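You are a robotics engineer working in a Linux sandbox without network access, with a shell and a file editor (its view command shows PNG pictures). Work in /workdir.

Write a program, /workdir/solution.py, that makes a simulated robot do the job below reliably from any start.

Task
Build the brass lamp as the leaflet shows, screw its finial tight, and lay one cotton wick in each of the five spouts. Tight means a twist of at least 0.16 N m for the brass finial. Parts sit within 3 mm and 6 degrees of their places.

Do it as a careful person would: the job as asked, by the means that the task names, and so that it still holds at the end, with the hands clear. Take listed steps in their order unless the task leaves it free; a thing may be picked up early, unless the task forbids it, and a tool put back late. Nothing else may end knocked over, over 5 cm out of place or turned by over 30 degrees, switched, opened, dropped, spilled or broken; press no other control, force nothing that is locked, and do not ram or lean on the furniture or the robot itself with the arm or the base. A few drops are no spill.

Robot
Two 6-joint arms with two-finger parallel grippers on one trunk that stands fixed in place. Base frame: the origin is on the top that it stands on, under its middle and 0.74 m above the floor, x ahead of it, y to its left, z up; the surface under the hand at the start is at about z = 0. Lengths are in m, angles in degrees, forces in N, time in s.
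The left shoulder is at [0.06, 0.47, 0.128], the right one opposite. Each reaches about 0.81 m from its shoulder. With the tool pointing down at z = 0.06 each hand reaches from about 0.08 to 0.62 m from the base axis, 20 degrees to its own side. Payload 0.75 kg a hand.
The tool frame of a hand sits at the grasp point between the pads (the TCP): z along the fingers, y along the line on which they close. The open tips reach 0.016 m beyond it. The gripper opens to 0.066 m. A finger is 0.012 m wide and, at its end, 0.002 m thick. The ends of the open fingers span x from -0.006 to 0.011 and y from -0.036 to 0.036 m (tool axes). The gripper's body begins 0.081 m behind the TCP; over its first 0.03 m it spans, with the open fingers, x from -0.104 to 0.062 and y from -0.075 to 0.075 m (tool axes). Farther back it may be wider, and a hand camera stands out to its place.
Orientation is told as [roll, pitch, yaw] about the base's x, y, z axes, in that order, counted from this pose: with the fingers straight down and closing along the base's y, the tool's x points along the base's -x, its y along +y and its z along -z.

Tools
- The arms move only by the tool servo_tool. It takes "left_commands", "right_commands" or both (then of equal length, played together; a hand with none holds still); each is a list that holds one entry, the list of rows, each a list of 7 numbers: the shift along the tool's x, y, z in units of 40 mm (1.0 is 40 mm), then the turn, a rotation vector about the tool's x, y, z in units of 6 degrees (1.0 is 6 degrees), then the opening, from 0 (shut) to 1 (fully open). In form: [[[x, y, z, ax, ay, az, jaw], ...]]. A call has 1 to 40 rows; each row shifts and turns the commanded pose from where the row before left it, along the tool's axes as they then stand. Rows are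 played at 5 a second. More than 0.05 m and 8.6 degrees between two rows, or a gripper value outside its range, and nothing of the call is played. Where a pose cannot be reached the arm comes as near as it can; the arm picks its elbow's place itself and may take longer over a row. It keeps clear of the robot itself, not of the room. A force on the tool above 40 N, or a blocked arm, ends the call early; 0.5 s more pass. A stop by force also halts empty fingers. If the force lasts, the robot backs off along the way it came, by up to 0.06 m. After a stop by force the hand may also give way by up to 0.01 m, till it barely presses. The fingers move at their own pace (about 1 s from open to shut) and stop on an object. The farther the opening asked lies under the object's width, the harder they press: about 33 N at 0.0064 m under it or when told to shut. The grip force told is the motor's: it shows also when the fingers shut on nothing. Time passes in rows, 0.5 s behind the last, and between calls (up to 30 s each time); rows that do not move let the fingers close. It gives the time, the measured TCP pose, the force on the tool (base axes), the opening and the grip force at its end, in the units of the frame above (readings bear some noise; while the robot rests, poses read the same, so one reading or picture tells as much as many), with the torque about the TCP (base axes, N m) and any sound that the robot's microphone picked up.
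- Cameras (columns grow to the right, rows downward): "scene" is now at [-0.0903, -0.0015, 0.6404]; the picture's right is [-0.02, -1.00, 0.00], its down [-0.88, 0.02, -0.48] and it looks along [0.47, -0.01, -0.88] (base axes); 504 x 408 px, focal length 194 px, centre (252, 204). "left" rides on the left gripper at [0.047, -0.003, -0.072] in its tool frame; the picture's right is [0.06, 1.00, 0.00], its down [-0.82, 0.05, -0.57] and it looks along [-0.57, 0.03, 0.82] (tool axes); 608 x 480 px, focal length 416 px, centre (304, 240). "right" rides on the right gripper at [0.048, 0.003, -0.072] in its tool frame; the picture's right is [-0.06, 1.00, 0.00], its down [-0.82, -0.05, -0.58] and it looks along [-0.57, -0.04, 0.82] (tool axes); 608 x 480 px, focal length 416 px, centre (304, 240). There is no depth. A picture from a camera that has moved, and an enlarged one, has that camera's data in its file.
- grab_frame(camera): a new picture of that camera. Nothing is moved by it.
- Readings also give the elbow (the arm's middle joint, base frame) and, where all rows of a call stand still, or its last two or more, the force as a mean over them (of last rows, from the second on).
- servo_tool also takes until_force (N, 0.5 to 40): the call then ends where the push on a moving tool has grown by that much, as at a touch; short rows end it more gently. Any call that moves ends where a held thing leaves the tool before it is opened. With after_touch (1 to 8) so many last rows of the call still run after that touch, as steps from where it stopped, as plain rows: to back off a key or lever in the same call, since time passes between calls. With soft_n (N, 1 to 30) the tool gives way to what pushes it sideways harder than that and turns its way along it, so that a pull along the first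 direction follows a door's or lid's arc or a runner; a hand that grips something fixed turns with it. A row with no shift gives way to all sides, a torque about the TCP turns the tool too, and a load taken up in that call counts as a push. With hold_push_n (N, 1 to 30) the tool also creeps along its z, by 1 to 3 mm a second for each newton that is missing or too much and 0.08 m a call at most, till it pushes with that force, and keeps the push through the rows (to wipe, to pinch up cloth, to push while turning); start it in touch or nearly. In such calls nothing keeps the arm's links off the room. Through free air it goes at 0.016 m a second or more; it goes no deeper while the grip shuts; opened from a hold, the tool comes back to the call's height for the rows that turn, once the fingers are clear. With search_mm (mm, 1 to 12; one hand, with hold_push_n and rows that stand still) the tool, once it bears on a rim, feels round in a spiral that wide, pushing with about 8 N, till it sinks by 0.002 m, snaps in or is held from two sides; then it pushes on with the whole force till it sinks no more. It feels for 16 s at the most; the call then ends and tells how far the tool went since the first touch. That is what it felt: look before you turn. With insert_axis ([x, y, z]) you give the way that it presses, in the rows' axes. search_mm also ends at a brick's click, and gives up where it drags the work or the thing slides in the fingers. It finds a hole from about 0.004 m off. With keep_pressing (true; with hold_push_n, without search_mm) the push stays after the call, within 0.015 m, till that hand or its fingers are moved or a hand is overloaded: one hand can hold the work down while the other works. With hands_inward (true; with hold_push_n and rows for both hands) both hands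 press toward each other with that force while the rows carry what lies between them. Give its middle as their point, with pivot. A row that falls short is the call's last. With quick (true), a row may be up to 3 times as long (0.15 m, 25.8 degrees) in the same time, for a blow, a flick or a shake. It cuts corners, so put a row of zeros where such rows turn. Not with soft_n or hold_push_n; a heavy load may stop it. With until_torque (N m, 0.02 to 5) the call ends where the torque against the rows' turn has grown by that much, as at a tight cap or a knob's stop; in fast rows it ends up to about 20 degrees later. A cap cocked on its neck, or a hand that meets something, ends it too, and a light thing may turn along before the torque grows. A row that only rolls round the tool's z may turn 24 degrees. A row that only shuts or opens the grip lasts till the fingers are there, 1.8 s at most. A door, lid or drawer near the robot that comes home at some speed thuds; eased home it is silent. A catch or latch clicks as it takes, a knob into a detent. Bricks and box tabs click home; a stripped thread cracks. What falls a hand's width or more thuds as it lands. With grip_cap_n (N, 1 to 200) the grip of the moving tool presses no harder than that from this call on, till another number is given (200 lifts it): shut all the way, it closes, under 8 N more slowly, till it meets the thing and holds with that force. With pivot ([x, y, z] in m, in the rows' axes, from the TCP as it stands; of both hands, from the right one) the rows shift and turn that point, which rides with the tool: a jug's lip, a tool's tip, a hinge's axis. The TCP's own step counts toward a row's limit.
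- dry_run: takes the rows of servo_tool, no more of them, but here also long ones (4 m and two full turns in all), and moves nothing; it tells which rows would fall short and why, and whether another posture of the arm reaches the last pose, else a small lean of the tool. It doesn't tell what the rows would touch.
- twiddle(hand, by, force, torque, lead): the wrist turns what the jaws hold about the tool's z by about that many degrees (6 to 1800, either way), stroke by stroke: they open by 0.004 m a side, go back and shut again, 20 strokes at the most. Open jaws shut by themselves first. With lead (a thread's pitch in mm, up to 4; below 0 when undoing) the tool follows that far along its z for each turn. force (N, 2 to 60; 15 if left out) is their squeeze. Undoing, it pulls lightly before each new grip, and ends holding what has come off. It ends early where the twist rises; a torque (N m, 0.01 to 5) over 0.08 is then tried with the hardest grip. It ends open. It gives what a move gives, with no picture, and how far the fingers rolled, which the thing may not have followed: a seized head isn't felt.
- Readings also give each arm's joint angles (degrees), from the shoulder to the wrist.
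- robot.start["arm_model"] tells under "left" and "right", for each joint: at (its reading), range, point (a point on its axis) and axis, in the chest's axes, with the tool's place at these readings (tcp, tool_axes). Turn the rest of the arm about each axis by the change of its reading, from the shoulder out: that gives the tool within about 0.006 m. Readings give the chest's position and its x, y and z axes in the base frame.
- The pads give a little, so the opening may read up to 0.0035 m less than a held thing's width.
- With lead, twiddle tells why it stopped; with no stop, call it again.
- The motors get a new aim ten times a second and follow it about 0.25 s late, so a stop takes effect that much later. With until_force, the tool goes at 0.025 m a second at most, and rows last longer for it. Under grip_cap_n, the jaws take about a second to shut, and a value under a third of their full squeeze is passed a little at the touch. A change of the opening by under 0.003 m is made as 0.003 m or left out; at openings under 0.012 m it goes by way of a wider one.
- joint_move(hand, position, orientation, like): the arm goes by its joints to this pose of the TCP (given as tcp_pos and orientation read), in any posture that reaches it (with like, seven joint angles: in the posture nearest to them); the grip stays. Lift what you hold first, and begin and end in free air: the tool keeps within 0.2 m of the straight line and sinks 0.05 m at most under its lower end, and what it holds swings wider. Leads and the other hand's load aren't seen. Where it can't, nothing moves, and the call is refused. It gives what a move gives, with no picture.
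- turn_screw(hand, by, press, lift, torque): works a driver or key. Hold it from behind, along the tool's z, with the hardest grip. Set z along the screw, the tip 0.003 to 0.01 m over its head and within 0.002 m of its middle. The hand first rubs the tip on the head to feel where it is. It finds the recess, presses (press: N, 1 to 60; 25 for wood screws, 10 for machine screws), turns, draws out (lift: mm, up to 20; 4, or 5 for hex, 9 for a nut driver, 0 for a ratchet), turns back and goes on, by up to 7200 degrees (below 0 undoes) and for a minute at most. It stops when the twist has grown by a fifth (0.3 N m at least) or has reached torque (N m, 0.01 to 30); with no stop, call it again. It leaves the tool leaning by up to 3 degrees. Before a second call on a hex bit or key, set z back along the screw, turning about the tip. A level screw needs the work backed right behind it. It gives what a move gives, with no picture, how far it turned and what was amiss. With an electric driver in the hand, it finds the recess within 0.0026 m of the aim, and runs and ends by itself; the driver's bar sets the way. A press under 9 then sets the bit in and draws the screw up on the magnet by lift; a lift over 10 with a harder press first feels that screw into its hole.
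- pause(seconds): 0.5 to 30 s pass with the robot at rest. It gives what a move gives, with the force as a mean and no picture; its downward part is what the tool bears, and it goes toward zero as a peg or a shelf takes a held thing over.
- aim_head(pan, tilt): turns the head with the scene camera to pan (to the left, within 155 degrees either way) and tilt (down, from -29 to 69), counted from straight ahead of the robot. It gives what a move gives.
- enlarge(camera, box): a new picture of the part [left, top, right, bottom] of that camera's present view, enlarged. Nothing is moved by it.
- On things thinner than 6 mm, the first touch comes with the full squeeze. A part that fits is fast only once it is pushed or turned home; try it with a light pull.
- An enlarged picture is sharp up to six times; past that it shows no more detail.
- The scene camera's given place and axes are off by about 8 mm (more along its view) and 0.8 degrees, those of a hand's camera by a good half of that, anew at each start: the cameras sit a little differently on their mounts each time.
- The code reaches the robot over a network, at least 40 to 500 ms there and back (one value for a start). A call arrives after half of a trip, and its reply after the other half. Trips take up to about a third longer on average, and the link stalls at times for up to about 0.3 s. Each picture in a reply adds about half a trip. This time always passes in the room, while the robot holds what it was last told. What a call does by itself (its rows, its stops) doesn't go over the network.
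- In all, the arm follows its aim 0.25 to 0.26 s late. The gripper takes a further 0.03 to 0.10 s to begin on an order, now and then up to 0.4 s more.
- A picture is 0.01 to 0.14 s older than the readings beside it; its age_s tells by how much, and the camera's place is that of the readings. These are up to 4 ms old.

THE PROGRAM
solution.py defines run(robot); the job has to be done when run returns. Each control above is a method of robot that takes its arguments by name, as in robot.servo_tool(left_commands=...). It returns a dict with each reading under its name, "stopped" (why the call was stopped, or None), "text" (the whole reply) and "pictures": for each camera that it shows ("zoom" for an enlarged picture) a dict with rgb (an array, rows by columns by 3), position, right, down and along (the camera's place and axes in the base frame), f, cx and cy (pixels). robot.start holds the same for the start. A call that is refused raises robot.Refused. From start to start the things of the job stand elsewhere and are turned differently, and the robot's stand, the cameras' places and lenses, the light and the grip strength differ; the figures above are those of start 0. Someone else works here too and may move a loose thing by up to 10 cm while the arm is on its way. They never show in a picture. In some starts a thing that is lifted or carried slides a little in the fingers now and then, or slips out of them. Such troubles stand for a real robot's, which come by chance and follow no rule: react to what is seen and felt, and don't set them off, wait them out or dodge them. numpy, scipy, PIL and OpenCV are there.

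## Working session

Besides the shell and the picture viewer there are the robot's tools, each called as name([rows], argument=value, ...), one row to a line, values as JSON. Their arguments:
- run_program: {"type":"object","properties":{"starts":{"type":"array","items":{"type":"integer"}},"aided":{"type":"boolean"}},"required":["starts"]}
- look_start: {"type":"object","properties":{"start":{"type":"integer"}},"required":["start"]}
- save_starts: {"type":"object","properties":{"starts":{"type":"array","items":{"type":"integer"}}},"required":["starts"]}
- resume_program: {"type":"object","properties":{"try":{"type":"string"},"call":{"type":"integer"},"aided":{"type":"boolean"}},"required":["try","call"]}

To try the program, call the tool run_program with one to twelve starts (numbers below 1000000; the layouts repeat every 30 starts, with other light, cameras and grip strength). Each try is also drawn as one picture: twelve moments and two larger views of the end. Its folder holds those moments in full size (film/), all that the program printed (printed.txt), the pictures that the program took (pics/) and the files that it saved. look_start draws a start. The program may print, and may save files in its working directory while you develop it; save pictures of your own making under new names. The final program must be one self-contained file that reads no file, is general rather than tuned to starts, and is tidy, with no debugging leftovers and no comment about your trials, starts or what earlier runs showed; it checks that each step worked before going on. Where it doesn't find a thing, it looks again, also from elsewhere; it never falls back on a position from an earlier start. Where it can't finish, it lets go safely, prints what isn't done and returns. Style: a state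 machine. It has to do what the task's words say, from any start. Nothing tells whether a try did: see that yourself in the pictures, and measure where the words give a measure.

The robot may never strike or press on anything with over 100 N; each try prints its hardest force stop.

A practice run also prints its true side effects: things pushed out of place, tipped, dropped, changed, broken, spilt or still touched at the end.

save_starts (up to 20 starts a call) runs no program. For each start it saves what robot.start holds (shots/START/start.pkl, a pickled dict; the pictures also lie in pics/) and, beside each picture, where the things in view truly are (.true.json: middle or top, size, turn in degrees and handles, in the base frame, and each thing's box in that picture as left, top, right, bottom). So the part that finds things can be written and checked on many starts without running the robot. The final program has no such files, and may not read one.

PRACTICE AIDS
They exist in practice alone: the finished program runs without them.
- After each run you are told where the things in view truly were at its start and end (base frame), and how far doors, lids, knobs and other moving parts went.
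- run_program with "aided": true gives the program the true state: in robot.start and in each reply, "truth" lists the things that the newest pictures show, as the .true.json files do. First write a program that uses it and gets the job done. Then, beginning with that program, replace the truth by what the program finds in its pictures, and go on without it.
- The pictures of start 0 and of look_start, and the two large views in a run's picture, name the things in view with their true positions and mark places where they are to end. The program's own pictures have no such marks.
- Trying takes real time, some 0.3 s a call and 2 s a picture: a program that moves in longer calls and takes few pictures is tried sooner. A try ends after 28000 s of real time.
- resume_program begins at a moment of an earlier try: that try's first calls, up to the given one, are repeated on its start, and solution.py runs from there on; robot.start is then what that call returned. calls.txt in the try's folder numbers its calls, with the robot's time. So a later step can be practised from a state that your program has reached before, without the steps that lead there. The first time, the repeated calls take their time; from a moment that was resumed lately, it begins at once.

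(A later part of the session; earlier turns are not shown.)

```bash
cd /workdir && cat src/c_arm.py src/d_shapes.py
```

```text
# ---------------------------------------------------------------------------- the arms

FULL_OPENING = 0.066
FINGERTIP = np.array([3.1, 0, 16]) * MM
# Corners of a finger as the hand camera sees it, in tool axes with y from the pad outward.
FINGER = np.array([[15.9, 17.6, -20], [8.4, 0.9, 17.3], [7.5, 0.1, 15.9], [-1.3, 0.1, 16],
                   [-13.7, 3.5, -20]]) * MM


class Linkage:
    """An arm's nominal kinematics. Joints: waist, shoulder, elbow, forearm, wrist, hand."""

    def __init__(self, model, chest):
        joints = [0, 1, 3, 4, 5, 6]
        at = np.radians(model["at"])[joints]
        points = np.array(model["point"])[joints] + chest
        axes = np.array(model["axis"])[joints]
        self.shoulder, elbow, wrist = points[1], points[2], points[4]
        self.lengths = norm(np.diff([self.shoulder, elbow, wrist, model["tcp"] + chest], axis=0))
        self.signs = np.sign([axes[0] @ UP, 1, 1, axes[3] @ (wrist - elbow), 1,
                              axes[5] @ model["tool_axes"][2]])
        upper = elbow - self.shoulder
        self.crank = math.atan2(upper @ heading(at[0] * self.signs[0]), upper[2]) - at[1]
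        self.limits = np.sort(np.radians(model["range"])[joints] * self.signs[:, None], 1)
        self.limits[2] = self.crank + 4 * DEG, min(159 * DEG, self.limits[2, 1])
        self.limits[4, 0] = 7 * DEG

    def chain(self, q):
        """The elbow, the wrist, the tool's pose and the forearm's and wrist's axes."""
        waist = turn(UP, q[..., 0])
        elbow = self.shoulder + self.lengths[0] * (waist @ turn(Y, q[..., 1] + self.crank))[..., 2]
        forearm = waist @ turn(Y, q[..., 1] + q[..., 2]) @ turn(UP, q[..., 3])
        wrist = elbow + self.lengths[1] * forearm[..., 2]
        R = forearm @ turn(Y, q[..., 4]) @ turn(UP, q[..., 5])
        return elbow, wrist, Pose(wrist + self.lengths[2] * R[..., 2], R), forearm

    def forward(self, q):
        return self.chain(q)[2]

    def inverse(self, pose):
        """Joint angles with the elbow up; not a number where the pose is out of reach."""
        a, b, c = self.lengths
        reach = pose.p - c * pose.axis - self.shoulder
        waist = np.arctan2(reach[..., 1], reach[..., 0])
        span = np.where(norm(reach) < a + b + 1 * MM, np.minimum(norm(reach), a + b - 1e-9), np.nan)
        lean = np.arctan2(norm(reach[..., :2]), reach[..., 2])
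        with np.errstate(invalid="ignore"):
            upper = lean - np.arccos((a * a + span * span - b * b) / (2 * a * span))
            fore = lean + np.arccos((b * b + span * span - a * a) / (2 * b * span))
        R = turn(Y, -fore) @ turn(UP, -waist) @ pose.R
        shoulder = upper - self.crank
        return np.stack([waist, shoulder, fore - shoulder, np.arctan2(R[..., 1, 2], R[..., 0, 2]),
                         np.arccos(np.clip(R[..., 2, 2], -1, 1)),
                         np.arctan2(R[..., 2, 1], -R[..., 2, 0])], -1)

    def allows(self, q, margin=1 * DEG):
        """Within the joints' ranges, and clear of folding up and of a straight elbow or wrist."""
        return np.all((q > self.limits[:, 0] + margin) & (q < self.limits[:, 1] - margin), -1)

    def weight_torques(self, q, load):
        """The torque of the links' weight and a load (kg) about each joint."""
        elbow, wrist, tool, forearm = self.chain(q)
        lumps = ((elbow, 0.8), (wrist, 0.95), (tool.p, 0.33 + load))
        side = heading(q[..., 0] + math.pi / 2)
        joints = ((self.shoulder, side), (elbow, side), (wrist, forearm[..., 2]),
                  (wrist, forearm[..., 1]))
        torques = np.zeros(np.shape(q))
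        for joint, (point, axis) in enumerate(joints, 1):
            for place, mass in lumps:
                if joint == 1 or place is not elbow:
                    torques[..., joint] += np.sum(np.cross(place - point, -9.8 * mass * UP) * axis, -1)
        return torques


class Calibration:
    """Joint offsets and the true places of an arm's base and camera, from sightings."""
    DOUBT = np.concatenate([np.array([1.0, 0.5, 0.5, 2.5, 2.0, 1.2]) * DEG,
                            [0.012, 0.012, 0.0015], np.array([0.35, 0.35, 1.0]) * DEG,
                            [0.005, 0.004, 0.005], np.array([0.5, 0.5, 0.7]) * DEG])

    def __init__(self, linkage, mount):
        self.linkage, self.told_mount = linkage, mount
        self.sightings, self.finger_sightings = [], []
        self.set(np.zeros(18))

    def set(self, values):
        self.values, self.offsets = values, values[:6]
        pivot = Pose(self.linkage.shoulder, np.eye(3))
        self.base = pivot.nudged(values[6:12]) @ pivot.inverse()
        self.mount = self.told_mount.nudged(values[12:])

    def tool(self, q):
        return self.base @ self.linkage.forward(q + self.offsets)

    def joints(self, pose):
        return self.linkage.inverse(self.base.inverse() @ pose) - self.offsets

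    def camera(self, q):
        return self.tool(q) @ self.mount

    @staticmethod
    def sighting(picture, fit):
        """The camera pose that a fit found, and weights for departures from it."""
        values, vectors = np.linalg.eigh(fit.information + np.eye(6))
        root = np.sqrt(np.maximum(values, 1))
        pose = corrected_camera(picture, fit)
        return pose.p, pose.R, root[:, None] * vectors.T, vectors.T @ fit.pull / root

    def add_board(self, q, picture, fit):
        self.sightings.append((q, *self.sighting(picture, fit)))

    def add_fingers(self, picture, fit):
        self.finger_sightings.append(self.sighting(picture, fit))

    def solve(self):
        """Refits the values; returns each board sighting's misfit in standard deviations."""
        boards = [np.array(column) for column in zip(*self.sightings)]
        fingers = [np.array(column) for column in zip(*self.finger_sightings)]

        def misfit(camera, p, R, weights, pull):
            return (weights @ camera.minus(Pose(p, R))[..., None])[..., 0] + pull

        def residuals(scaled):
            self.set(scaled * self.DOUBT)
            parts = [scaled]
            if fingers:
                parts.append(misfit(self.mount, *fingers).ravel() / math.sqrt(len(fingers[0])))
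            if boards:
                parts.append(misfit(self.camera(boards[0]), *boards[1:]).ravel())
            return np.concatenate(parts)

        result = least_squares(residuals, self.values / self.DOUBT, loss="soft_l1", f_scale=2,
                               max_nfev=25, ftol=1e-4)
        self.set(result.x * self.DOUBT)
        return norm(misfit(self.camera(boards[0]), *boards[1:])) if boards else np.zeros(0)


def finger_outline(picture, tool, width):
    eye = tool.inverse().at(picture.pose.p)
    for side in (-1, 1):
        corners = (FINGER + [0, width / 2, 0]) * [1, side, 1]
        for a, b, outward in ((0, 1, X + side * Y), (2, 3, UP - side * Y), (3, 4, -X - side * Y)):
            along = corners[b] - corners[a]
            points = corners[a] + np.outer(np.linspace(0.12, 0.88, 6 if a == 2 else 14), along)
            yield tool.apply(points), sight_normals(eye, points, along, outward) @ tool.R.T, finger_edge


class Arm:
    """One arm, driven joint by joint so that sag and friction can be allowed for.

    A joint rests anywhere in a band about its command. The band's two ends are predicted
    from the weight on the joint; the command itself is tracked from call to call.
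    """
    SAG = np.array([0, 0.19, 0.12, 0.95, 0.42, 0]) * DEG
    DRAG = np.array([0, 0.09, 0, 0, 0, 0]) * DEG
    STICK = np.array([0.13, 0.53, 0.41, 0.08, 0.18, 0.14]) * DEG

    def __init__(self, robot, name):
        self.robot, self.name = robot, name
        start = robot.start
        self.linkage = Linkage(start["arm_model"][name], np.array(start["chest position"]))
        self.side = np.sign(self.linkage.shoulder[1])
        self.held = None
        self.calibrated = self.parking = False
        self.bias = np.zeros(3)  # where this arm finds the rod, less where the head sees it
        self.shunned = []  # postures that have given trouble
        self.read(start)
        self.jaw = self.width
        self.lose_track()
        self.calibration = Calibration(
            self.linkage, self.told.inverse() @ Picture(start["pictures"][name]).told)

    def read(self, reply):
        roll, pitch, yaw = np.radians(reply[self.name + "_orientation"])
        self.told = Pose(np.array(reply[self.name + "_tcp_pos"], float),
                         turn(UP, yaw) @ turn(Y, pitch) @ turn(X, roll) @ FINGERS_DOWN)
        self.q = self.linkage.inverse(self.told)
        self.width = reply[self.name + "_width"]
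        self.reply = reply

    @property
    def pose(self):
        return self.calibration.tool(self.q)

    @property
    def load_pose(self):
        return self.pose @ self.held.pose

    def joints(self, pose):
        return self.calibration.joints(pose)

    def band(self, q):
        """Joint angle minus command for a joint that last moved up, and down."""
        torque = self.linkage.weight_torques(q, self.held.shape.mass if self.held else 0.0)
        friction = self.STICK + self.DRAG * np.abs(torque)
        return self.SAG * torque - friction, self.SAG * torque + friction

    def lose_track(self):
        """Guesses the command after a call that has changed it in its own way."""
        self.command, self.tracked = self.q - np.mean(self.band(self.q), 0), False

    def jump(self, q):
        """Goes there by joint_move, after which the command is known exactly."""
        self.command = q - np.mean(self.band(q), 0)
        goal = self.linkage.forward(self.command)
        R = goal.R @ FINGERS_DOWN
        angles = math.atan2(R[2, 1], R[2, 2]), -math.asin(R[2, 0]), math.atan2(R[1, 0], R[0, 0])
        self.read(self.robot.joint_move(
            hand=self.name, position=goal.p.tolist(), orientation=np.degrees(angles).tolist(),
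            like=np.degrees(np.insert(q * self.linkage.signs, 2, 0)).tolist()))
        self.tracked = True

    def commands_for(self, path):
        """Joint commands that lead the joints from where they are along this path."""
        low, high = self.band(path)
        lag, before, commands = self.q - self.command, self.q, []
        for q, up, down in zip(path, low, high):
            moving = ramp(np.abs(q - before), 0.01 * DEG, 0.04 * DEG)
            lag = lag + moving * (np.where(q > before, up, down) - lag)
            commands.append(q - lag)
            before = q
        return np.array(commands)

    def rows_for(self, commands, quick):
        """servo_tool rows for these commands."""
        commands = np.vstack([self.command, commands])
        while True:
            poses = self.linkage.forward(commands)
            steps = poses[:-1].inverse() @ poses[1:]
            spins = rotation_vector(steps.R)
            long = np.nonzero((norm(steps.p) > 0.049) | (norm(spins) > (25 if quick else 8.5) * DEG))[0]
            if len(long) == 0:
                break
            commands = np.insert(commands, long + 1, (commands[long] + commands[long + 1]) / 2, 0)
        jaw = np.full((len(spins), 1), np.clip(self.jaw / FULL_OPENING, 0, 1))
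        return np.hstack([steps.p / 0.04, spins / (6 * DEG), jaw])

    def learn(self, before, commands):
        """Corrects the tracked command by where the joints have stopped after these commands."""
        expected = before
        for command, low, high in zip(commands, *self.band(commands)):
            expected = np.clip(expected, command + low, command + high)
        self.command = self.command + 0.35 * np.clip(self.q - expected, -2 * DEG, 2 * DEG)

    def timed(self, waypoints, speed=0.04):
        """One set of joint angles per row along the waypoints, easing in and out."""
        corners = np.vstack([self.q, waypoints])
        shares = np.linspace(0, 1, 9)[1:, None, None]
        dense = corners[:-1] + shares * np.diff(corners, axis=0)
        dense = np.vstack([self.q, dense.swapaxes(0, 1).reshape(-1, 6)])
        poses = self.linkage.forward(dense)
        steps = poses[1:].minus(poses[:-1])
        rows = np.maximum(norm(steps[:, :3]) / speed, norm(steps[:, 3:]) / (7 * DEG))
        rows = np.maximum(rows, np.abs(np.diff(dense, axis=0)).max(1) / (10 * DEG))
        done = np.concatenate([[0], np.cumsum(rows + 1e-9)])
        count = math.ceil(done[-1] + (1.2 if speed * done[-1] > 0.012 else 0))
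        pace = np.minimum(np.minimum(np.arange(count) + 0.7, count - np.arange(count) - 0.55), 1.4)
        marks = np.cumsum(pace) / pace.sum() * done[-1]
        return np.column_stack([np.interp(marks, done, column) for column in dense.T])

    def send(self, rows, **options):
        reply = self.robot.servo_tool(**{self.name + "_commands": [np.asarray(rows).tolist()]}, **options)
        self.read(reply)
        if reply["stopped"]:
            self.lose_track()
            raise Stopped(f"the {self.name} arm was stopped: {reply['stopped']}")

    def follow(self, path, still=0, touching=False, **options):
        """Plays one set of joint angles per row, then some rows that stand still."""
        if not self.linkage.allows(path, 0).all() or np.abs(np.diff(path, axis=0)).max(initial=0) > 1:
            raise Setback(f"the {self.name} arm can't follow that path")
        before, commands = self.q, self.commands_for(path)
        rows = self.rows_for(np.vstack([commands] + [commands[-1]] * still), options.get("quick"))
        for first in range(0, len(rows), 40):
            self.send(rows[first:first + 40], **options)
        self.command = commands[-1]
        keep(kind="move", arm=self.name, before=before, path=path, q=self.q, command=self.command, held=self.held and self.held.shape.name, still=still, learning=not touching, force=self.reply[self.name + "_contact_force"])  # dev
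        if not touching:
            self.learn(before, commands)

    def line(self, start, goal):
        """Joint angles along a straight line of the tool."""
        twist = goal.minus(start)
        count = 1 + int(max(norm(twist[:3]) / 0.008, norm(twist[3:]) / (4 * DEG)))
        twists = np.outer(np.arange(1, count + 1) / count, twist)
        path = self.joints(start.nudged(twists))
        if not self.linkage.allows(path).all():
            raise Setback(f"the {self.name} arm can't go straight there")
        return path

    def glide(self, goal, speed=0.012, still=0, touching=False):
        """Moves the tool straight to the goal; speed is the distance per row."""
        self.follow(self.timed(self.line(self.pose, goal), speed), still, touching)

    def settle(self, goal, tolerance, point=FINGERTIP, tries=5):
        """Glides there and corrects till a point of the tool is close enough; returns its miss."""
        for _ in range(tries):
            self.glide(goal, speed=0.008, still=2)
            miss = self.pose.at(point) - goal.at(point)
            log("     settle", miss / MM)  # dev
            if norm(miss / tolerance) < 1:
                break
        return norm(miss)

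    def set_jaw(self, width, rows=1, **options):
        self.jaw = width
        self.send([[0.0] * 6 + [float(np.clip(width / FULL_OPENING, 0, 1))]] * rows, **options)

# ---------------------------------------------------------------------------- the parts

def crease_edge(inner, outer):
    return is_brass(inner) * is_brass(outer)


def box_distance(points, middle, half):
    beyond = np.abs(points - middle) - half
    return norm(np.maximum(beyond, 0)) + np.minimum(beyond.max(-1), 0)


def rod_distance(points, start, end):
    span = end - start
    share = np.clip(np.sum((points - start) * span, -1) / (np.sum(span ** 2, -1) + 1e-12), 0, 1)
    return norm(points - start - share[..., None] * span)


class Shape:
    """A turned part, given by its profile (radius and height in mm) from the bottom up.

    grips pairs each height at which the fingers may hold it with how far their tips pass
    the axis; holes are the radii of the bore in its bottom and top face; hollow continues
    the profile inward from the top rim. The fingers open by play to let it go, and draw
    back by withdrawal.
    """
    CELL, BORDER = 0.5 * MM, 30 * MM

    def __init__(self, name, mass, profile, grips=(), holes=(3.6, 3.6), hollow=(), play=16, withdrawal=45):
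        self.name, self.mass = name, mass
        self.play, self.withdrawal = play * MM, withdrawal * MM
        self.profile, self.grips, self.holes = (np.array(v) * MM for v in (profile, grips, holes))
        self.radius, self.height = self.profile.max(0)
        self.middle = UP * self.height / 2
        self.reversible = np.allclose(self.profile[::-1] * [1, -1] + [0, self.height], self.profile)
        section = np.vstack([self.profile[0] * [0, 1], self.profile, self.profile[-1] * [0, 1]])
        self.normals = unit(np.diff(section, axis=0)[:, ::-1] * [1, -1])
        if hollow:
            section = np.vstack([section[:-1], np.array(hollow) * MM])
        self.floor = section[-1, 1]
        size = (np.array([self.height + self.BORDER, self.radius]) + self.BORDER) / self.CELL
        solid = np.zeros(size.astype(int), np.uint8)
        cv2.fillPoly(solid, [np.int32((section + [0, self.BORDER]) / self.CELL * 16)], 1, shift=4)
        self.field = self.CELL * (ndimage.distance_transform_edt(1 - solid)
                                  - ndimage.distance_transform_edt(solid) + solid)
        self.rests = self.resting_tilts(solid)

    def resting_tilts(self, solid):
        """The tilts of the axis at which the part lies still on a level top."""
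        rows, columns = np.nonzero(solid)
        balance = np.array([0, np.average(rows, weights=columns) * self.CELL - self.BORDER])
        corners = np.vstack([self.profile, self.profile * [-1, 1]])
        hull = corners[cv2.convexHull(np.float32(corners / MM), returnPoints=False)[:, 0]]
        tilts = set()
        for a, b in zip(hull, np.roll(hull, -1, 0)):
            along = unit(b - a)
            if -1 * MM < (balance - a) @ along < norm(b - a) + 1 * MM and norm(b - a) > 5.5 * MM:
                tilt = math.acos(along[0])
                tilts.add(round(min(tilt, math.pi - tilt) if self.reversible else tilt, 2))
        return np.array(sorted(tilts))

    def resting_axes(self):
        for tilt in self.rests:
            lying = 0.1 < tilt < math.pi - 0.1
            for yaw in range(0, 360, 15) if lying else [0]:
                yield turn(UP, yaw * DEG) @ turn(Y, tilt)

    def radius_at(self, height):
        return np.interp(height, self.profile[:, 1], self.profile[:, 0])

    def rings(self, count=24):
        around = heading(np.arange(count) * 2 * math.pi / count)
        return self.profile[:, :1, None] * around + self.profile[:, 1:, None] * UP

    def distance(self, points):
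        """Signed distance of points, given in the part's own axes, from its surface."""
        cell = np.stack([points[..., 2] + self.BORDER, np.hypot(points[..., 0], points[..., 1])], -1)
        cell /= self.CELL
        inside = np.clip(cell, 0, np.array(self.field.shape) - 1)
        index = np.rint(inside).astype(int)
        return self.field[index[..., 0], index[..., 1]] + self.CELL * norm(cell - inside)

    def against_background(self, eye, points, normals):
        """Which outline points have none of the part just outside them, seen from the eye."""
        points = points + 0.7 * MM * normals
        reach = max(2 * self.radius, self.height)
        steps = np.arange(-reach, reach, 2 * MM)[:, None]
        probes = points[:, None] + unit(points - eye)[:, None] * steps
        return self.distance(probes).min(1) > 0.1 * MM

    def silhouette(self, eye):
        facing = math.atan2(eye[1], eye[0])
        around = heading(facing + np.arange(0.5, 72) * 5 * DEG)
        points, tangents, outward = [], [], []
        for i, (radius, height) in enumerate(self.profile):
            circle = radius * around + height * UP
            faces = self.normals[i:i + 2, :1, None] * around + self.normals[i:i + 2, 1:, None] * UP
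            rim = np.prod(np.sum(faces * (eye - circle), -1), 0) < 0
            rim[::2] &= radius > 18 * MM
            points.append(circle[rim])
            tangents.append(np.cross(UP, around[rim]))
            outward.append(faces.sum(0)[rim])
        for a, b, (out, up) in zip(self.profile, self.profile[1:], self.normals[1:]):
            cosine = (out * a[0] - up * (eye[2] - a[1])) / (out * norm(eye[:2]) + 1e-12)
            count = round(norm(b - a) / (2 * MM))
            for side in (-1, 1) if abs(cosine) < 1 and count else ():
                radial = heading(facing + side * math.acos(cosine))
                plane = np.array([radial, UP])
                points.append((a + np.outer((np.arange(count) + 0.5) / count, b - a)) @ plane)
                tangents.append(np.tile((b - a) @ plane, (count, 1)))
                outward.append(np.tile([out, up] @ plane, (count, 1)))
        points, tangents, outward = map(np.vstack, (points, tangents, outward))
        return points, sight_normals(eye, points, tangents, outward)

    def face_edges(self, eye):
        """The bore and the near rim of the end face that is turned toward the eye."""
        around = heading(math.atan2(eye[1], eye[0]) + np.arange(-11.5, 12) * 15 * DEG)
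        for end, (radius, height), hole in zip((0, -1), self.profile[[0, -1]], self.holes):
            height = self.floor if end else height
            if hole and unit(eye - height * UP)[2] * self.normals[end, 1] > 0.15:
                circles = [(hole, around, hole_edge)]
                if radius < 0.03 and self.normals[end] @ self.normals[1 if end == 0 else -2] < 0.8:
                    circles.append((radius, around[7:17], crease_edge))
                for size, radial, judge in circles:
                    points = size * radial + height * UP
                    if self.distance(points + 4 * MM * unit(eye - points)).min() > 0:
                        yield points, sight_normals(eye, points, np.cross(UP, radial), radial), judge

    def outline(self, picture, pose, edge=brass_edge):
        eye = pose.inverse().at(picture.pose.p)
        points, normals = self.silhouette(eye)
        free = self.against_background(eye, points, normals)
        for points, normals, judge in [(points[free], normals[free], edge), *self.face_edges(eye)]:
            yield pose.apply(points), normals @ pose.R.T, judge

    def stacked_outline(self, picture, pose):
        return self.outline(picture, pose, stacked_edge)

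    def lumps(self):
        """Point sets whose convex hulls make up the part."""
        rings = self.rings()
        return [rings[i:i + 2].reshape(-1, 3) for i in range(len(rings) - 1)]

    def paint(self, picture, pose, canvas, zoom=1.0, corner=0.0):
        for lump in self.lumps():
            pixels = (picture.project(pose.apply(lump)) - corner) * zoom
            cv2.fillConvexPoly(canvas, cv2.convexHull(np.int32(pixels * 8)), 1, shift=3)
        return canvas

    def balls(self):
        """A coarse cover of the part, for carrying it clear of other things."""
        points = np.vstack([self.rings(10).reshape(-1, 3) * [share, share, 1] for share in (0.4, 1)])
        return np.column_stack([points, np.full(len(points), self.radius / 4)])

    def grasps(self, tilts):
        """Tool poses in the part's axes for these tilts (degrees), and the fingers' width."""
        for height, overshoot in self.grips:
            for tilt in tilts:
                axes = tool_axes(0.0, tilt * DEG)
                yield (Pose(height * UP - axes @ (FINGERTIP - overshoot * UP), axes),
                       2 * self.radius_at(height))

    def spins(self):
        """The turns about its axis that leave the part looking the same."""
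        return np.arange(0, 360, 10) * DEG


class Dish(Shape):
    """The oil dish: a bowl with five spouts, which is held by its slanting wall."""
    SPOUT_AXES = turn(UP, np.arange(5) * 72 * DEG)
    # One side of a spout: root and tip of its upper edge, tip and root of its lower edge.
    SPOUT = np.array([[57.3, 8, 24.8], [68.6, 6.6, 22.7], [68.8, 6.6, 18.4], [55, 8, 16]]) * MM
    BOWL = np.array([(54.2, 25), (50, 13)])
    WALL, WALL_SLANT = np.array([54.3, 0, 20.5]) * MM, 23 * DEG

    def resting_axes(self):
        return (turn(UP, yaw * DEG) @ turn(Y, tilt) for tilt in (0, math.pi) for yaw in range(0, 72, 6))

    def distance(self, points):
        radius = np.hypot(points[..., 0], points[..., 1])
        angle = wrap(5 * np.arctan2(points[..., 1], points[..., 0])) / 5
        short = 69 * MM - radius * np.cos(angle)
        spout = np.maximum.reduce([
            np.abs(radius * np.sin(angle)) - 6.6 * MM - 0.12 * short, -short, short - 16 * MM,
            points[..., 2] - 22.7 * MM - 0.19 * short, 18.4 * MM - 0.176 * short - points[..., 2]])
        return np.minimum(super().distance(points), spout)

    def silhouette(self, eye):
        groups = [super().silhouette(eye)]
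        left, right = self.SPOUT, self.SPOUT * [1, -1, 1]
        edges = [(side[a], side[b]) for side in (left, right) for a, b in ((0, 1), (2, 3))]
        for axes in self.SPOUT_AXES:
            middle = axes @ (left.mean(0) * [1, 0, 1])
            for a, b in np.array(edges + [(left[2], right[2])]) @ axes.T:
                points = a + np.outer(np.linspace(0.15, 0.85, 4), b - a)
                groups.append((points, sight_normals(eye, points, b - a, points - middle)))
        return map(np.vstack, zip(*groups))

    def bowl_outline(self, picture, pose):
        """The silhouette, and both edges of the dark inner wall, which glare doesn't reach."""
        yield next(self.outline(picture, pose, shiny_edge))
        eye = pose.inverse().at(picture.pose.p)
        angles = (np.arange(5)[:, None] * 72 + np.arange(12, 61, 3)).ravel() * DEG
        for (radius, height), judge in zip(self.BOWL * MM, (wall_top_edge, wall_foot_edge)):
            radial = heading(angles)
            points = radius * radial + height * UP
            probes = points[:, None] + unit(eye - points)[:, None] * np.arange(3, 40, 2)[:, None] * MM
            wall_shows = np.sum((eye - points) * (0.37 * UP - 0.93 * radial), 1) > 0.05 * norm(eye - points)
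            seen = wall_shows & (self.distance(probes).min(1) > 0)
            normals = sight_normals(eye, points, np.cross(UP, radial), radial)
            yield pose.apply(points[seen]), normals[seen] @ pose.R.T, judge

    def lumps(self):
        spout = np.vstack([self.SPOUT, self.SPOUT * [1, -1, 1]])
        return super().lumps() + [spout @ axes.T for axes in self.SPOUT_AXES]

    def grasps(self, tilts):
        for between in (29 * DEG, 43 * DEG):
            wall = Pose.upright(np.zeros(3), between) @ Pose(self.WALL, turn(Y, self.WALL_SLANT))
            for tilt in tilts:
                for yaw in (-90 * DEG, 90 * DEG) if abs(tilt) < 42 else ():
                    axes = tool_axes(yaw, tilt * DEG)
                    yield wall @ Pose(-axes @ (FINGERTIP - 4 * MM * UP), axes), 4 * MM

    def spins(self):
        return np.arange(5) * 72 * DEG


FOOT = Shape("foot", 1.0, [(66, 0), (66, 5), (60.5, 6.5), (60, 11), (45, 18), (28, 28), (28, 32)],
             holes=(0, 0))
BELL = Shape("bell piece", 0.1, [(26, 0), (26, 3), (24.4, 9.6), (21.4, 16), (17, 21), (12.6, 25),
                                 (14, 28.5), (13.2, 32)], [(31.5, 6)])
LARGE_COLLAR = Shape("large collar", 0.1, [(13, 0), (26.3, 2), (27, 3), (27, 8), (26.3, 9), (13, 11)],
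                     [(8, 5)])
VASE = Shape("vase piece", 0.1, [(11, 0), (15.5, 6), (17.3, 13), (14.5, 22), (10.7, 31), (11, 38),
                                 (12, 45)], [(42, 8)])
SMALL_COLLAR = Shape("small collar", 0.05, [(11, 0), (19.3, 2), (20, 3), (20, 8), (19.3, 9), (11, 11)],
                     [(8, 5)])
BEAD = Shape("stem bead", 0.05, [(10, 0), (14.2, 5), (15, 10), (14.2, 15), (10, 20)], [(11, 7)])
FLARED = Shape("flared piece", 0.05, [(13, 0), (13, 8), (22, 20), (22, 25)], [(22.5, 8)])
DISH = Dish("oil dish", 0.2, [(13, 0), (13, 4), (44, 8), (51, 11), (55, 17.5), (58, 25)],
            hollow=[*Dish.BOWL.tolist(), (49, 12), (0, 12)])
SLEEVE = Shape("top sleeve", 0.03, [(10, 0), (11.5, 2.5), (11.5, 15.5), (10, 18)], [(11, 6)])
FINIAL = Shape("finial", 0.08, [(11.8, 0), (11.8, 16), (7, 16.1), (7, 18.5), (10.3, 23.5), (11.7, 28),
                                (9.8, 34.5), (6.3, 44), (0.9, 62)], [(11, 5), (28, 5)], holes=(3, 0))
WICK = Shape("wick", 0.0, [(3.2, 0), (3.2, 52)], [(19.5, 2.5)], holes=(0, 0), play=8, withdrawal=30)

STACK = [BELL, LARGE_COLLAR, VASE, SMALL_COLLAR, BEAD, FLARED, DISH, SLEEVE]
SEATS = dict(zip(STACK + [FINIAL], BOARD_TOP + np.cumsum([part.floor for part in [FOOT] + STACK])))
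ROD_RADIUS, ROD_TOP = 3 * MM, BOARD_TOP + 0.217
THREAD_RADIUS, THREAD_LENGTH, PITCH = 2.75 * MM, 11 * MM, 1 * MM
THREAD_START = ROD_TOP - 5 * MM  # the finial sinks this far before its thread takes
WICK_SEATS = Pose(np.zeros(3), Dish.SPOUT_AXES) @ Pose(np.array([20, 0, 15.2]) * MM, turn(Y, 80 * DEG))
```

```bash
cd /workdir && cat src/e_world.py src/f_find.py
```

```text
# ---------------------------------------------------------------------------- the room

@dataclass(eq=False)
class Part:
    """A part and its pose: in the room or, while it is held, in the tool's axes."""
    shape: Shape
    pose: Pose
    score: float = 0.0

    @property
    def middle(self):
        return self.pose.at(self.shape.middle)

    @property
    def in_dish(self):
        return self.middle[2] > SEATS[DISH]


def balls_in(low, high, radius):
    """Balls (x, y, z, radius) that fill a box; all given in mm."""
    lines = [np.linspace(a + radius, b - radius, 1 + math.ceil((b - a - 2 * radius) / (1.7 * radius + 1)))
             for a, b in zip(low, high)]
    return np.stack(np.meshgrid(*lines, [radius]), -1).reshape(-1, 4) * MM


def moved_balls(pose, balls):
    points = pose.apply(balls[..., :3])
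    return np.concatenate([points, np.broadcast_to(balls[..., 3:], points.shape[:-1] + (1,))], -1)


FINGER_BALLS = np.vstack([
    balls_in((back, 0, z - half), (front, 2 * half, z + half), half) for z, back, front, half in (
        (15, -1.5, 7.7, 1), (11, -3, 9, 1.8), (6, -5, 10, 3), (-1, -7, 12, 4.5), (-11, -11, 14, 7),
        (-24, -16, 18, 9.5), (-40, -24, 22, 13), (-57, -29, 25, 15))])
BODY_BALLS = np.vstack([
    balls_in((-34, -77, -104), (22, 77, -70), 12),
    balls_in((-110, -28, -142), (-54, 28, -89), 14),
    balls_in((24, -23, -106), (66, 23, -68), 14),
    balls_in((-62, -18, -136), (-26, 18, -100), 18)])
WRIST_BALLS = balls_in((-38, -38, -235), (38, 38, -95), 38)


def hand_balls(width):
    finger = FINGER_BALLS + [0, width / 2, 0, 0]
    return np.vstack([finger, finger * [1, -1, 1, 1], BODY_BALLS, WRIST_BALLS])


def link_balls(arm, q):
    """Balls along the upper arm and the forearm."""
    elbow, wrist, _, _ = arm.linkage.chain(q + arm.calibration.offsets)
    shoulder = arm.linkage.shoulder
    points = np.stack([a + share * (b - a) for a, b in ((shoulder, elbow), (elbow, wrist))
                       for share in (0.17, 0.33, 0.5, 0.67, 0.83, 1)][2:], -2)
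    balls = np.concatenate([points, np.full(points.shape[:-1] + (1,), 0.04)], -1)
    return moved_balls(arm.calibration.base, balls)


def arm_balls(arm, q, width=FULL_OPENING, held=None):
    """The links, the hand and what it holds, as balls in the room."""
    hand = hand_balls(width)
    if held:
        hand = np.vstack([hand, moved_balls(held.pose, held.shape.balls())])
    return np.concatenate([link_balls(arm, q), moved_balls(arm.calibration.tool(q), hand)], -2)


def ball_gaps(these, those):
    """The gap between each of these balls and the nearest of those."""
    those = np.swapaxes(those, -1, -2)
    squares = (np.sum(these[..., :3] ** 2, -1, keepdims=True) - 2 * these[..., :3] @ those[..., :3, :]
               + np.sum(those[..., :3, :] ** 2, -2, keepdims=True))
    return (np.sqrt(np.maximum(squares, 0)) - these[..., 3:] - those[..., 3:, :]).min(-1)


def own_gap(arm, q):
    """The gap between the hand's body and the arm that carries it."""
    body = moved_balls(arm.calibration.tool(q), BODY_BALLS)
    return ball_gaps(link_balls(arm, q)[..., :-1, :], body).min(-1)


def hidden_by(balls, eye, points):
    """Which points lie behind any of the balls, seen from the eye."""
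    rays, centres = points - eye, balls[:, :3] - eye
    depth = unit(rays) @ centres.T
    aside = np.sum(centres ** 2, -1) - depth ** 2
    return np.any((aside < balls[:, 3] ** 2) & (depth > 0.02) & (depth < norm(rays)[:, None]), 1)


class World:
    """What is known of the room: the board, the loose parts and the lamp as far as built."""
    POST = np.array([[0, 0, -0.05], [0, 0, 0.05], [-0.08, 0, 0.65]])

    def __init__(self, board):
        self.board = board
        self.loose, self.built = [], []
        self.foot = self.rails = None
        self.doubtful = None  # a part that should be on the rod but hasn't been seen there

    @property
    def parts(self):
        return [part for part in [self.foot, self.doubtful, *self.built, *self.loose] if part]

    def confirm(self):
        self.built.append(self.doubtful)
        self.doubtful = None

    def on_board(self, points):
        return (points - self.board.p) @ self.board.R

    def rod(self, height):
        return flat(self.foot.pose.p) + height * UP

    def placed(self, shape):
        return next((part for part in self.built if part.shape is shape), None)

    def move_lamp(self, point):
        """Notes a new place of the foot, and so of all that sits on it."""
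        for part in self.parts[1:]:
            if part.in_dish or part not in self.loose:
                part.pose = part.pose.shifted(flat(point - self.foot.pose.p))
        self.foot = Part(FOOT, Pose.upright(flat(point) + BOARD_TOP * UP))

    def empty_seats(self):
        """Where the wicks are to lie in the spouts that have none yet."""
        seats = self.placed(DISH).pose @ WICK_SEATS
        wicks = [part.middle for part in self.built if part.shape is WICK]
        return [seats[k] for k in range(5) if all(norm(seats[k].at(WICK.middle) - wick) > 0.02 for wick in wicks)]

    def in_work_area(self, points):
        x, y = np.moveaxis(self.on_board(points)[..., :2], -1, 0)
        return (x > -0.3) & (x < BOARD_HALF[0] + 0.035) & (np.abs(y) < BOARD_HALF[1] + 0.1)

    def rails_distance(self, points):
        if self.rails is None:
            return np.inf
        return box_distance(np.abs(self.on_board(points) - self.rails), RAIL_OFFSET * X, RAIL_HALF)

    def ground_distance(self, points):
        local = self.on_board(points)
        board = box_distance(local, UP * (BOARD_TOP - 0.05), np.append(BOARD_HALF, 0.05))
        return np.minimum(np.minimum(local[..., 2], board), self.rails_distance(points))

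    def furniture_distance(self, points):
        """From the camera post, the arms' bases, the leaflet and what stands behind the board."""
        local = self.on_board(points)
        behind = local[..., 0] - BOARD_HALF[0] - 8 * MM
        leaflet = np.maximum.reduce([0.94 * (0.364 * local[..., 2] - behind), local[..., 2] - 0.27,
                                     np.abs(local[..., 1]) - 0.33])
        mirrored = np.abs(points) * Y + points * (X + UP)
        return np.minimum.reduce([
            leaflet, np.maximum(-behind + 0.01, local[..., 2] - 0.12),
            rod_distance(points, *self.POST[:2]) - 0.052, rod_distance(points, *self.POST[1:]) - 0.04,
            box_distance(mirrored, np.array([0, 0.47, 0]), np.array([0.135, 0.075, 0.02])),
            box_distance(mirrored, np.array([0.06, 0.47, 0.08]), np.array([0.05, 0.05, 0.08]))])

    def parts_distance(self, points, skip=()):
        """From the rod and the parts, up to 0.1 m."""
        distance = np.full(points.shape[:-1], 0.1)
        if self.foot and self.foot not in skip:
            rod = rod_distance(points, self.rod(0.03), self.rod(ROD_TOP - ROD_RADIUS)) - ROD_RADIUS
            distance = np.minimum(distance, rod)
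        for part in self.parts:
            if part not in skip:
                size = max(part.shape.radius, part.shape.height / 2)
                near = np.sum((points - part.middle) ** 2, -1) < (size + 0.08) ** 2
                local = (points[near] - part.pose.p) @ part.pose.R
                distance[near] = np.minimum(distance[near], part.shape.distance(local))
        return distance

    def gaps(self, balls, skip=()):
        """Each ball's gaps to the ground, to the furniture and to the parts."""
        points = balls[..., :3]
        return np.array([self.ground_distance(points), self.furniture_distance(points),
                         self.parts_distance(points, skip)]) - balls[..., 3]

    def rested(self, shape, pose, way=-UP):
        """The pose shifted along a downward direction until the part touches the ground."""
        points = shape.rings().reshape(-1, 3)
        for _ in range(6):
            gap = self.ground_distance(pose.apply(points)).min()
            pose = pose.shifted(way * gap / max(-way[2], 0.3))
        return pose

    def nearest_edge(self, shape, pose):
        """The direction of a board edge that the part may be leaning on, or None."""
        beyond = np.abs(self.on_board(pose.apply(shape.rings().reshape(-1, 3)))[:, :2]) - BOARD_HALF
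        if beyond.max(1).min() > 6 * MM or beyond.max() < -2 * MM:
            return None
        return self.board.R[:, 1 - np.argmax(beyond.max(0))]


# ---------------------------------------------------------------------------- finding things

def fit_part(edges, picture, pose, prior, search, screen=None):
    """Fits a part's edges within a search distance; screen holds balls that may hide some."""
    def outline(picture, pose):
        for points, normals, judge in edges(picture, pose):
            seen = slice(None) if screen is None else ~hidden_by(screen, picture.pose.p, points)
            yield points[seen], normals[seen], judge

    scale = picture.scale(pose.p)
    widest, finest = max(search * scale, 4), max(0.5 * MM * scale, 3)
    reaches = np.geomspace(widest, finest, 2 + int(math.log2(1 + widest / finest)))
    return fit_outline(outline, [picture], pose, prior, [*reaches, finest])


def bore_shows(shape, picture, pose):
    """How plainly a dark bore shows where the pose has one (0 to 1)."""
    for points, _, judge in shape.face_edges(pose.inverse().at(picture.pose.p)):
        if judge is hole_edge:
            rim = pose.apply(points)
            inner, outer = (picture.sample(picture.project(rim.mean(0) + size * (rim - rim.mean(0))))
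                            for size in (0.5, 1.6))
            return hole_edge(inner, outer).mean()
    return 0.0


def fit_resting(shape, picture, pose, world, search):
    """The best fit of a part that lies on the board, on the table or across an edge."""
    way = unit(pose.at(shape.middle) - picture.pose.p)
    starts, edge = [(pose, 0.3 * DEG)], world.nearest_edge(shape, world.rested(shape, pose, way))
    if edge is not None:
        middle = Pose(pose.at(shape.middle), np.eye(3))
        starts += [(middle @ Pose(np.zeros(3), turn(edge, lean * DEG)) @ middle.inverse() @ pose, 6 * DEG)
                   for lean in (0, -20, 20)]
    fits = []
    for pose, lean in starts:
        prior = spread(np.array([search, search, 0.7 * MM]), np.array([lean, lean, 15 * DEG]))
        for width in (search, search / 3):
            fit = fit_part(shape.outline, picture, world.rested(shape, pose, way), prior, width)
            pose = fit.pose
        fits.append(Part(shape, pose, fit.support + 0.15 * bore_shows(shape, picture, pose)
                         - 0.07 * (lean > 1 * DEG)))
        if fits[0].score > 0.95:
            break
    return max(fits, key=lambda part: part.score)


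def brass_blobs(picture, world, known):
    """The brass areas of the work area, less the known parts: (corner, mask, spot) of each."""
    mask = is_brass(picture.rgb) > 0.5
    for part in known:
        mask &= part.shape.paint(picture, part.pose, np.zeros(mask.shape, np.uint8)) == 0
    mask[rows, columns] = world.in_work_area(picture.on_level(np.column_stack([columns, rows]), 0.02))
    labels, _ = ndimage.label(ndimage.binary_opening(ndimage.binary_fill_holes(mask), iterations=2))
    for label, box in enumerate(ndimage.find_objects(labels), 1):
        corner, blob = np.array([box[1].start, box[0].start]), labels[box] == label
        yield corner, blob, picture.on_level(corner + np.argwhere(blob).mean(0)[::-1], 0.025)


def match_silhouettes(picture, corner, blob, spot, shapes):
    """The shapes and resting poses whose silhouettes best match a brass area."""
    scale = picture.scale(spot)
    zoom, border, area = min(1.0, 700 / scale), int(0.012 * scale), blob.sum() / scale ** 2
    padded = cv2.resize(np.pad(blob, border).astype(np.float32), None, fx=zoom, fy=zoom,
                        interpolation=cv2.INTER_AREA)
    matches = []
    for shape in shapes:
        half = int(1.35 * math.hypot(shape.radius, shape.height / 2) * scale * zoom) + 4
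        for axes in shape.resting_axes() if area > shape.radius * shape.height else ():
            pose = Pose(spot - axes @ shape.middle, axes)
            inside = shape.paint(picture, pose, np.zeros((2 * half + 1,) * 2, np.uint8), zoom,
                                 picture.project(spot) - half / zoom)
            around = cv2.dilate(inside, np.ones((5, 5), np.uint8)) - inside
            kernel = inside / inside.sum() - 0.6 * around / max(around.sum(), 1)
            response = cv2.filter2D(padded, -1, kernel, borderType=cv2.BORDER_CONSTANT)
            _, score, _, place = cv2.minMaxLoc(response)
            middle = picture.on_level((np.array(place) + 0.5) / zoom - 0.5 + corner - border, 0.025)
            matches.append(Part(shape, pose.shifted(middle - spot), score + 0.04 * (axes[2, 2] > 0.99)))
    kept = []
    for match in sorted(matches, key=lambda match: -match.score):
        if match.score > max(0.55, kept[0].score - 0.15 if kept else 0) and len(kept) < 6 and all(
                other.shape is not match.shape or angle_between(match.pose.axis, other.pose.axis) > 0.7
                for other in kept):
            kept.append(match)
    return kept


def recognise(pictures, shapes, world, known=()):
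    """Finds at most one part of each shape among the brass things in these pictures."""
    found = []
    for least in (0.8, 0.68, 0.58):
        missing = [shape for shape in shapes if all(part.shape is not shape for part in found)]
        candidates, spots = [], []
        for picture in pictures if missing else ():
            for corner, blob, spot in brass_blobs(picture, world, [*known, *found]):
                whole = corner.min() > 1 and np.all(corner + blob.shape[::-1] < picture.size - 1)
                if any(norm(spot - other) < 0.01 for other in spots) or (least > 0.7 and not whole):
                    continue
                spots += [spot] * bool(whole)
                for match in match_silhouettes(picture, corner, blob, spot, missing):
                    part = fit_resting(match.shape, picture, match.pose, world, 4 * MM)
                    part.score = 0.6 * part.score + 0.4 * match.score
                    candidates.append((part, picture))
        for part, picture in sorted(candidates, key=lambda entry: -entry[0].score):
            taken, own = np.zeros((2, *picture.rgb.shape[:2]), np.uint8)
            for other in found:
                other.shape.paint(picture, other.pose, taken)
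            part.shape.paint(picture, part.pose, own)
            if (part.score > least and (own & taken).sum() < 0.4 * own.sum()
                    and all(other.shape is not part.shape for other in found)):
                found.append(part)
    return found


def is_cotton(rgb):
    return (rgb[..., 1] > 70) & (redness(rgb) < 0.2) & (yellowness(rgb) < 0.3)


def find_wicks(picture, world):
    """The wicks that lie on the board."""
    mask = is_cotton(picture.rgb) & ~ndimage.binary_dilation(
        ndimage.binary_opening(is_brass(picture.rgb) > 0.5, iterations=2), iterations=2)
    local = world.on_board(picture.on_level(np.column_stack([columns, rows]), BOARD_TOP))
    mask[rows, columns] = np.all(np.abs(local[:, :2]) < BOARD_HALF - 2 * MM, 1)
    labels, _ = ndimage.label(ndimage.binary_closing(mask, iterations=2))
    for label, box in enumerate(ndimage.find_objects(labels), 1):
        rows, columns = np.nonzero(labels[box] == label)
        if len(rows) < 40:
            continue
        pixels = np.column_stack([columns + box[1].start, rows + box[0].start])
        on_rails = (world.rails is None
                    or world.rails_distance(picture.on_level(pixels.mean(0), RAIL_TOP)) < RAIL_OFFSET)
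        height = (RAIL_TOP if on_rails else BOARD_TOP) + WICK.radius
        points = picture.on_level(pixels, height)
        centre = points.mean(0)
        along = np.linalg.eigh(np.cov(points.T))[1][:, 2]
        ends = np.percentile((points - centre) @ along, [0.5, 99.5])
        width = np.std((points - centre) @ np.cross(UP, along))
        if (abs(np.ptp(ends) - WICK.height) < 0.009 and 1.1 * MM < width < 3 * MM
                and norm(flat(centre - world.foot.pose.p)) > FOOT.radius):
            yield Part(WICK, Pose.along(centre + (ends.mean() - WICK.height / 2) * along, along))


def wick_ends(picture, pose):
    eye = pose.inverse().at(picture.pose.p)
    for end, outward in ((0 * UP, -UP), (WICK.height * UP, UP)):
        across = unit(np.cross(eye - end, UP))
        points = end + np.outer(np.linspace(-2, 2, 7) * MM, across)
        normals = sight_normals(eye, points, across, outward)
        yield pose.apply(points + 1.5 * MM * unit(flat(normals))), normals @ pose.R.T, cotton_edge


def fit_held_wick(picture, pose):
    """Fits the ends of a wick that the fingers leave free only along its length."""
    prior = spread(np.array([0.5, 0.5, 3]) * MM, 0.3 * DEG)
    axes = np.kron(np.eye(2), pose.R)
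    return fit_part(wick_ends, picture, pose, axes @ prior @ axes.T, 6 * MM)


def cotton_on_brass(picture):
    """For each pixel, how much it looks like cotton rather than brass or glare (0 to 1)."""
    green = picture.rgb[..., 1]
    glare = ramp(green / ndimage.maximum_filter(cv2.medianBlur(green, 5), 121), 0.94, 0.98)
    return is_grey(picture.rgb) * (1 - glare)


def wicks_in_dish(picture, dish):
    """The poses, in the dish's axes, of the wicks that a picture from above shows in it."""
    seat, cell = WICK_SEATS[0], 0.5 * MM

    def square(half):
        line = np.arange(-round(half / cell), round(half / cell) + 1) * cell
        return np.stack(np.meshgrid(line, line, [0.0]), -1)[:, :, 0]

    def raised(points):
        """At the height of a seated wick's axis."""
        heights = seat.p[2] + seat.axis[2] / seat.axis[0] * np.maximum(norm(flat(points)) - seat.p[0], 0)
        return flat(points) + heights[..., None] * UP

    def template(yaw):
        along, across, _ = np.moveaxis(np.abs(square(0.032) @ turn(UP, yaw)), -1, 0)
        beyond = (along - WICK.height * seat.axis[0] / 2) / MM
        core = ramp(across / MM, 2.7, 2.2)
        inside = core * ramp(beyond, 0.25, -0.25)
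        caps = core * ramp(beyond, 4, 3.5) - inside
        flanks = (beyond < 0) * ramp(np.abs(across / MM - 4.6), 1.2, 0.7)
        return (inside - caps - flanks) / inside.sum()

    grid = raised(square(0.085))
    finial = FINIAL.paint(picture, dish.shifted((SEATS[FINIAL] - SEATS[DISH]) * UP),
                          np.zeros(picture.rgb.shape[:2], np.uint8))
    evidence = cv2.remap(np.float32((cotton_on_brass(picture) - 0.4) * (1 - finial)),
                         np.float32(picture.project(dish.apply(grid))), None, cv2.INTER_LINEAR)
    yaws = np.arange(0, 180, 1.5) * DEG
    responses = np.array([cv2.filter2D(evidence, -1, template(yaw)) for yaw in yaws])
    scores = responses.max(0) * (norm(flat(grid)) < DISH.radius)
    for _ in range(5):
        place = np.unravel_index(np.argmax(scores), scores.shape)
        log("  wick score", scores[place])  # dev
        if scores[place] < 0.42:
            return
        reach = WICK.height / 2 * heading(yaws[np.argmax(responses[:, place[0], place[1]])])
        inner, outer = sorted((raised(grid[place] + side * reach) for side in (-1, 1)), key=norm)
        scores[rod_distance(flat(grid), flat(inner), flat(outer)) < 5 * MM] = 0
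        axis = unit(outer - inner)
        yield Pose.along((inner + outer - WICK.height * axis) / 2, axis)


def rod_offset(picture, foot, heights, search, screen):
    """How far aside the rod stands in a picture: direction, distance and edge strength."""
    aside = unit(np.cross(foot + heights[0] * UP - picture.pose.p, UP))
    step = 0.1 * MM
    offsets = np.arange(-round(search / step) - 40, round(search / step) + 41) * step
    points = foot + np.arange(*heights, 0.25 * MM)[:, None, None] * UP + offsets[:, None] * aside
    points = points[picture.shows(points).all(1)
                    & ~hidden_by(screen, picture.pose.p, points[:, len(offsets) // 2])]
    if len(points) < 16:
        return aside, 0.0, 0.0
    strip = ndimage.uniform_filter1d(np.log(picture.sample(picture.project(points)) + 12), 8, axis=0)
    edges = np.sqrt(np.minimum(norm(strip[:, 4:] - strip[:, :-4]), 0.3)).mean(0) ** 2
    half = round((THREAD_RADIUS if heights[0] > ROD_TOP - 1.5 * THREAD_LENGTH else ROD_RADIUS) / step)
    pairs = ndimage.gaussian_filter1d(np.sqrt(edges[2 * half:] * edges[:-2 * half]), 1.5)
    best = np.argmax(pairs)
    return aside, offsets[best + half + 2], pairs[best]
```

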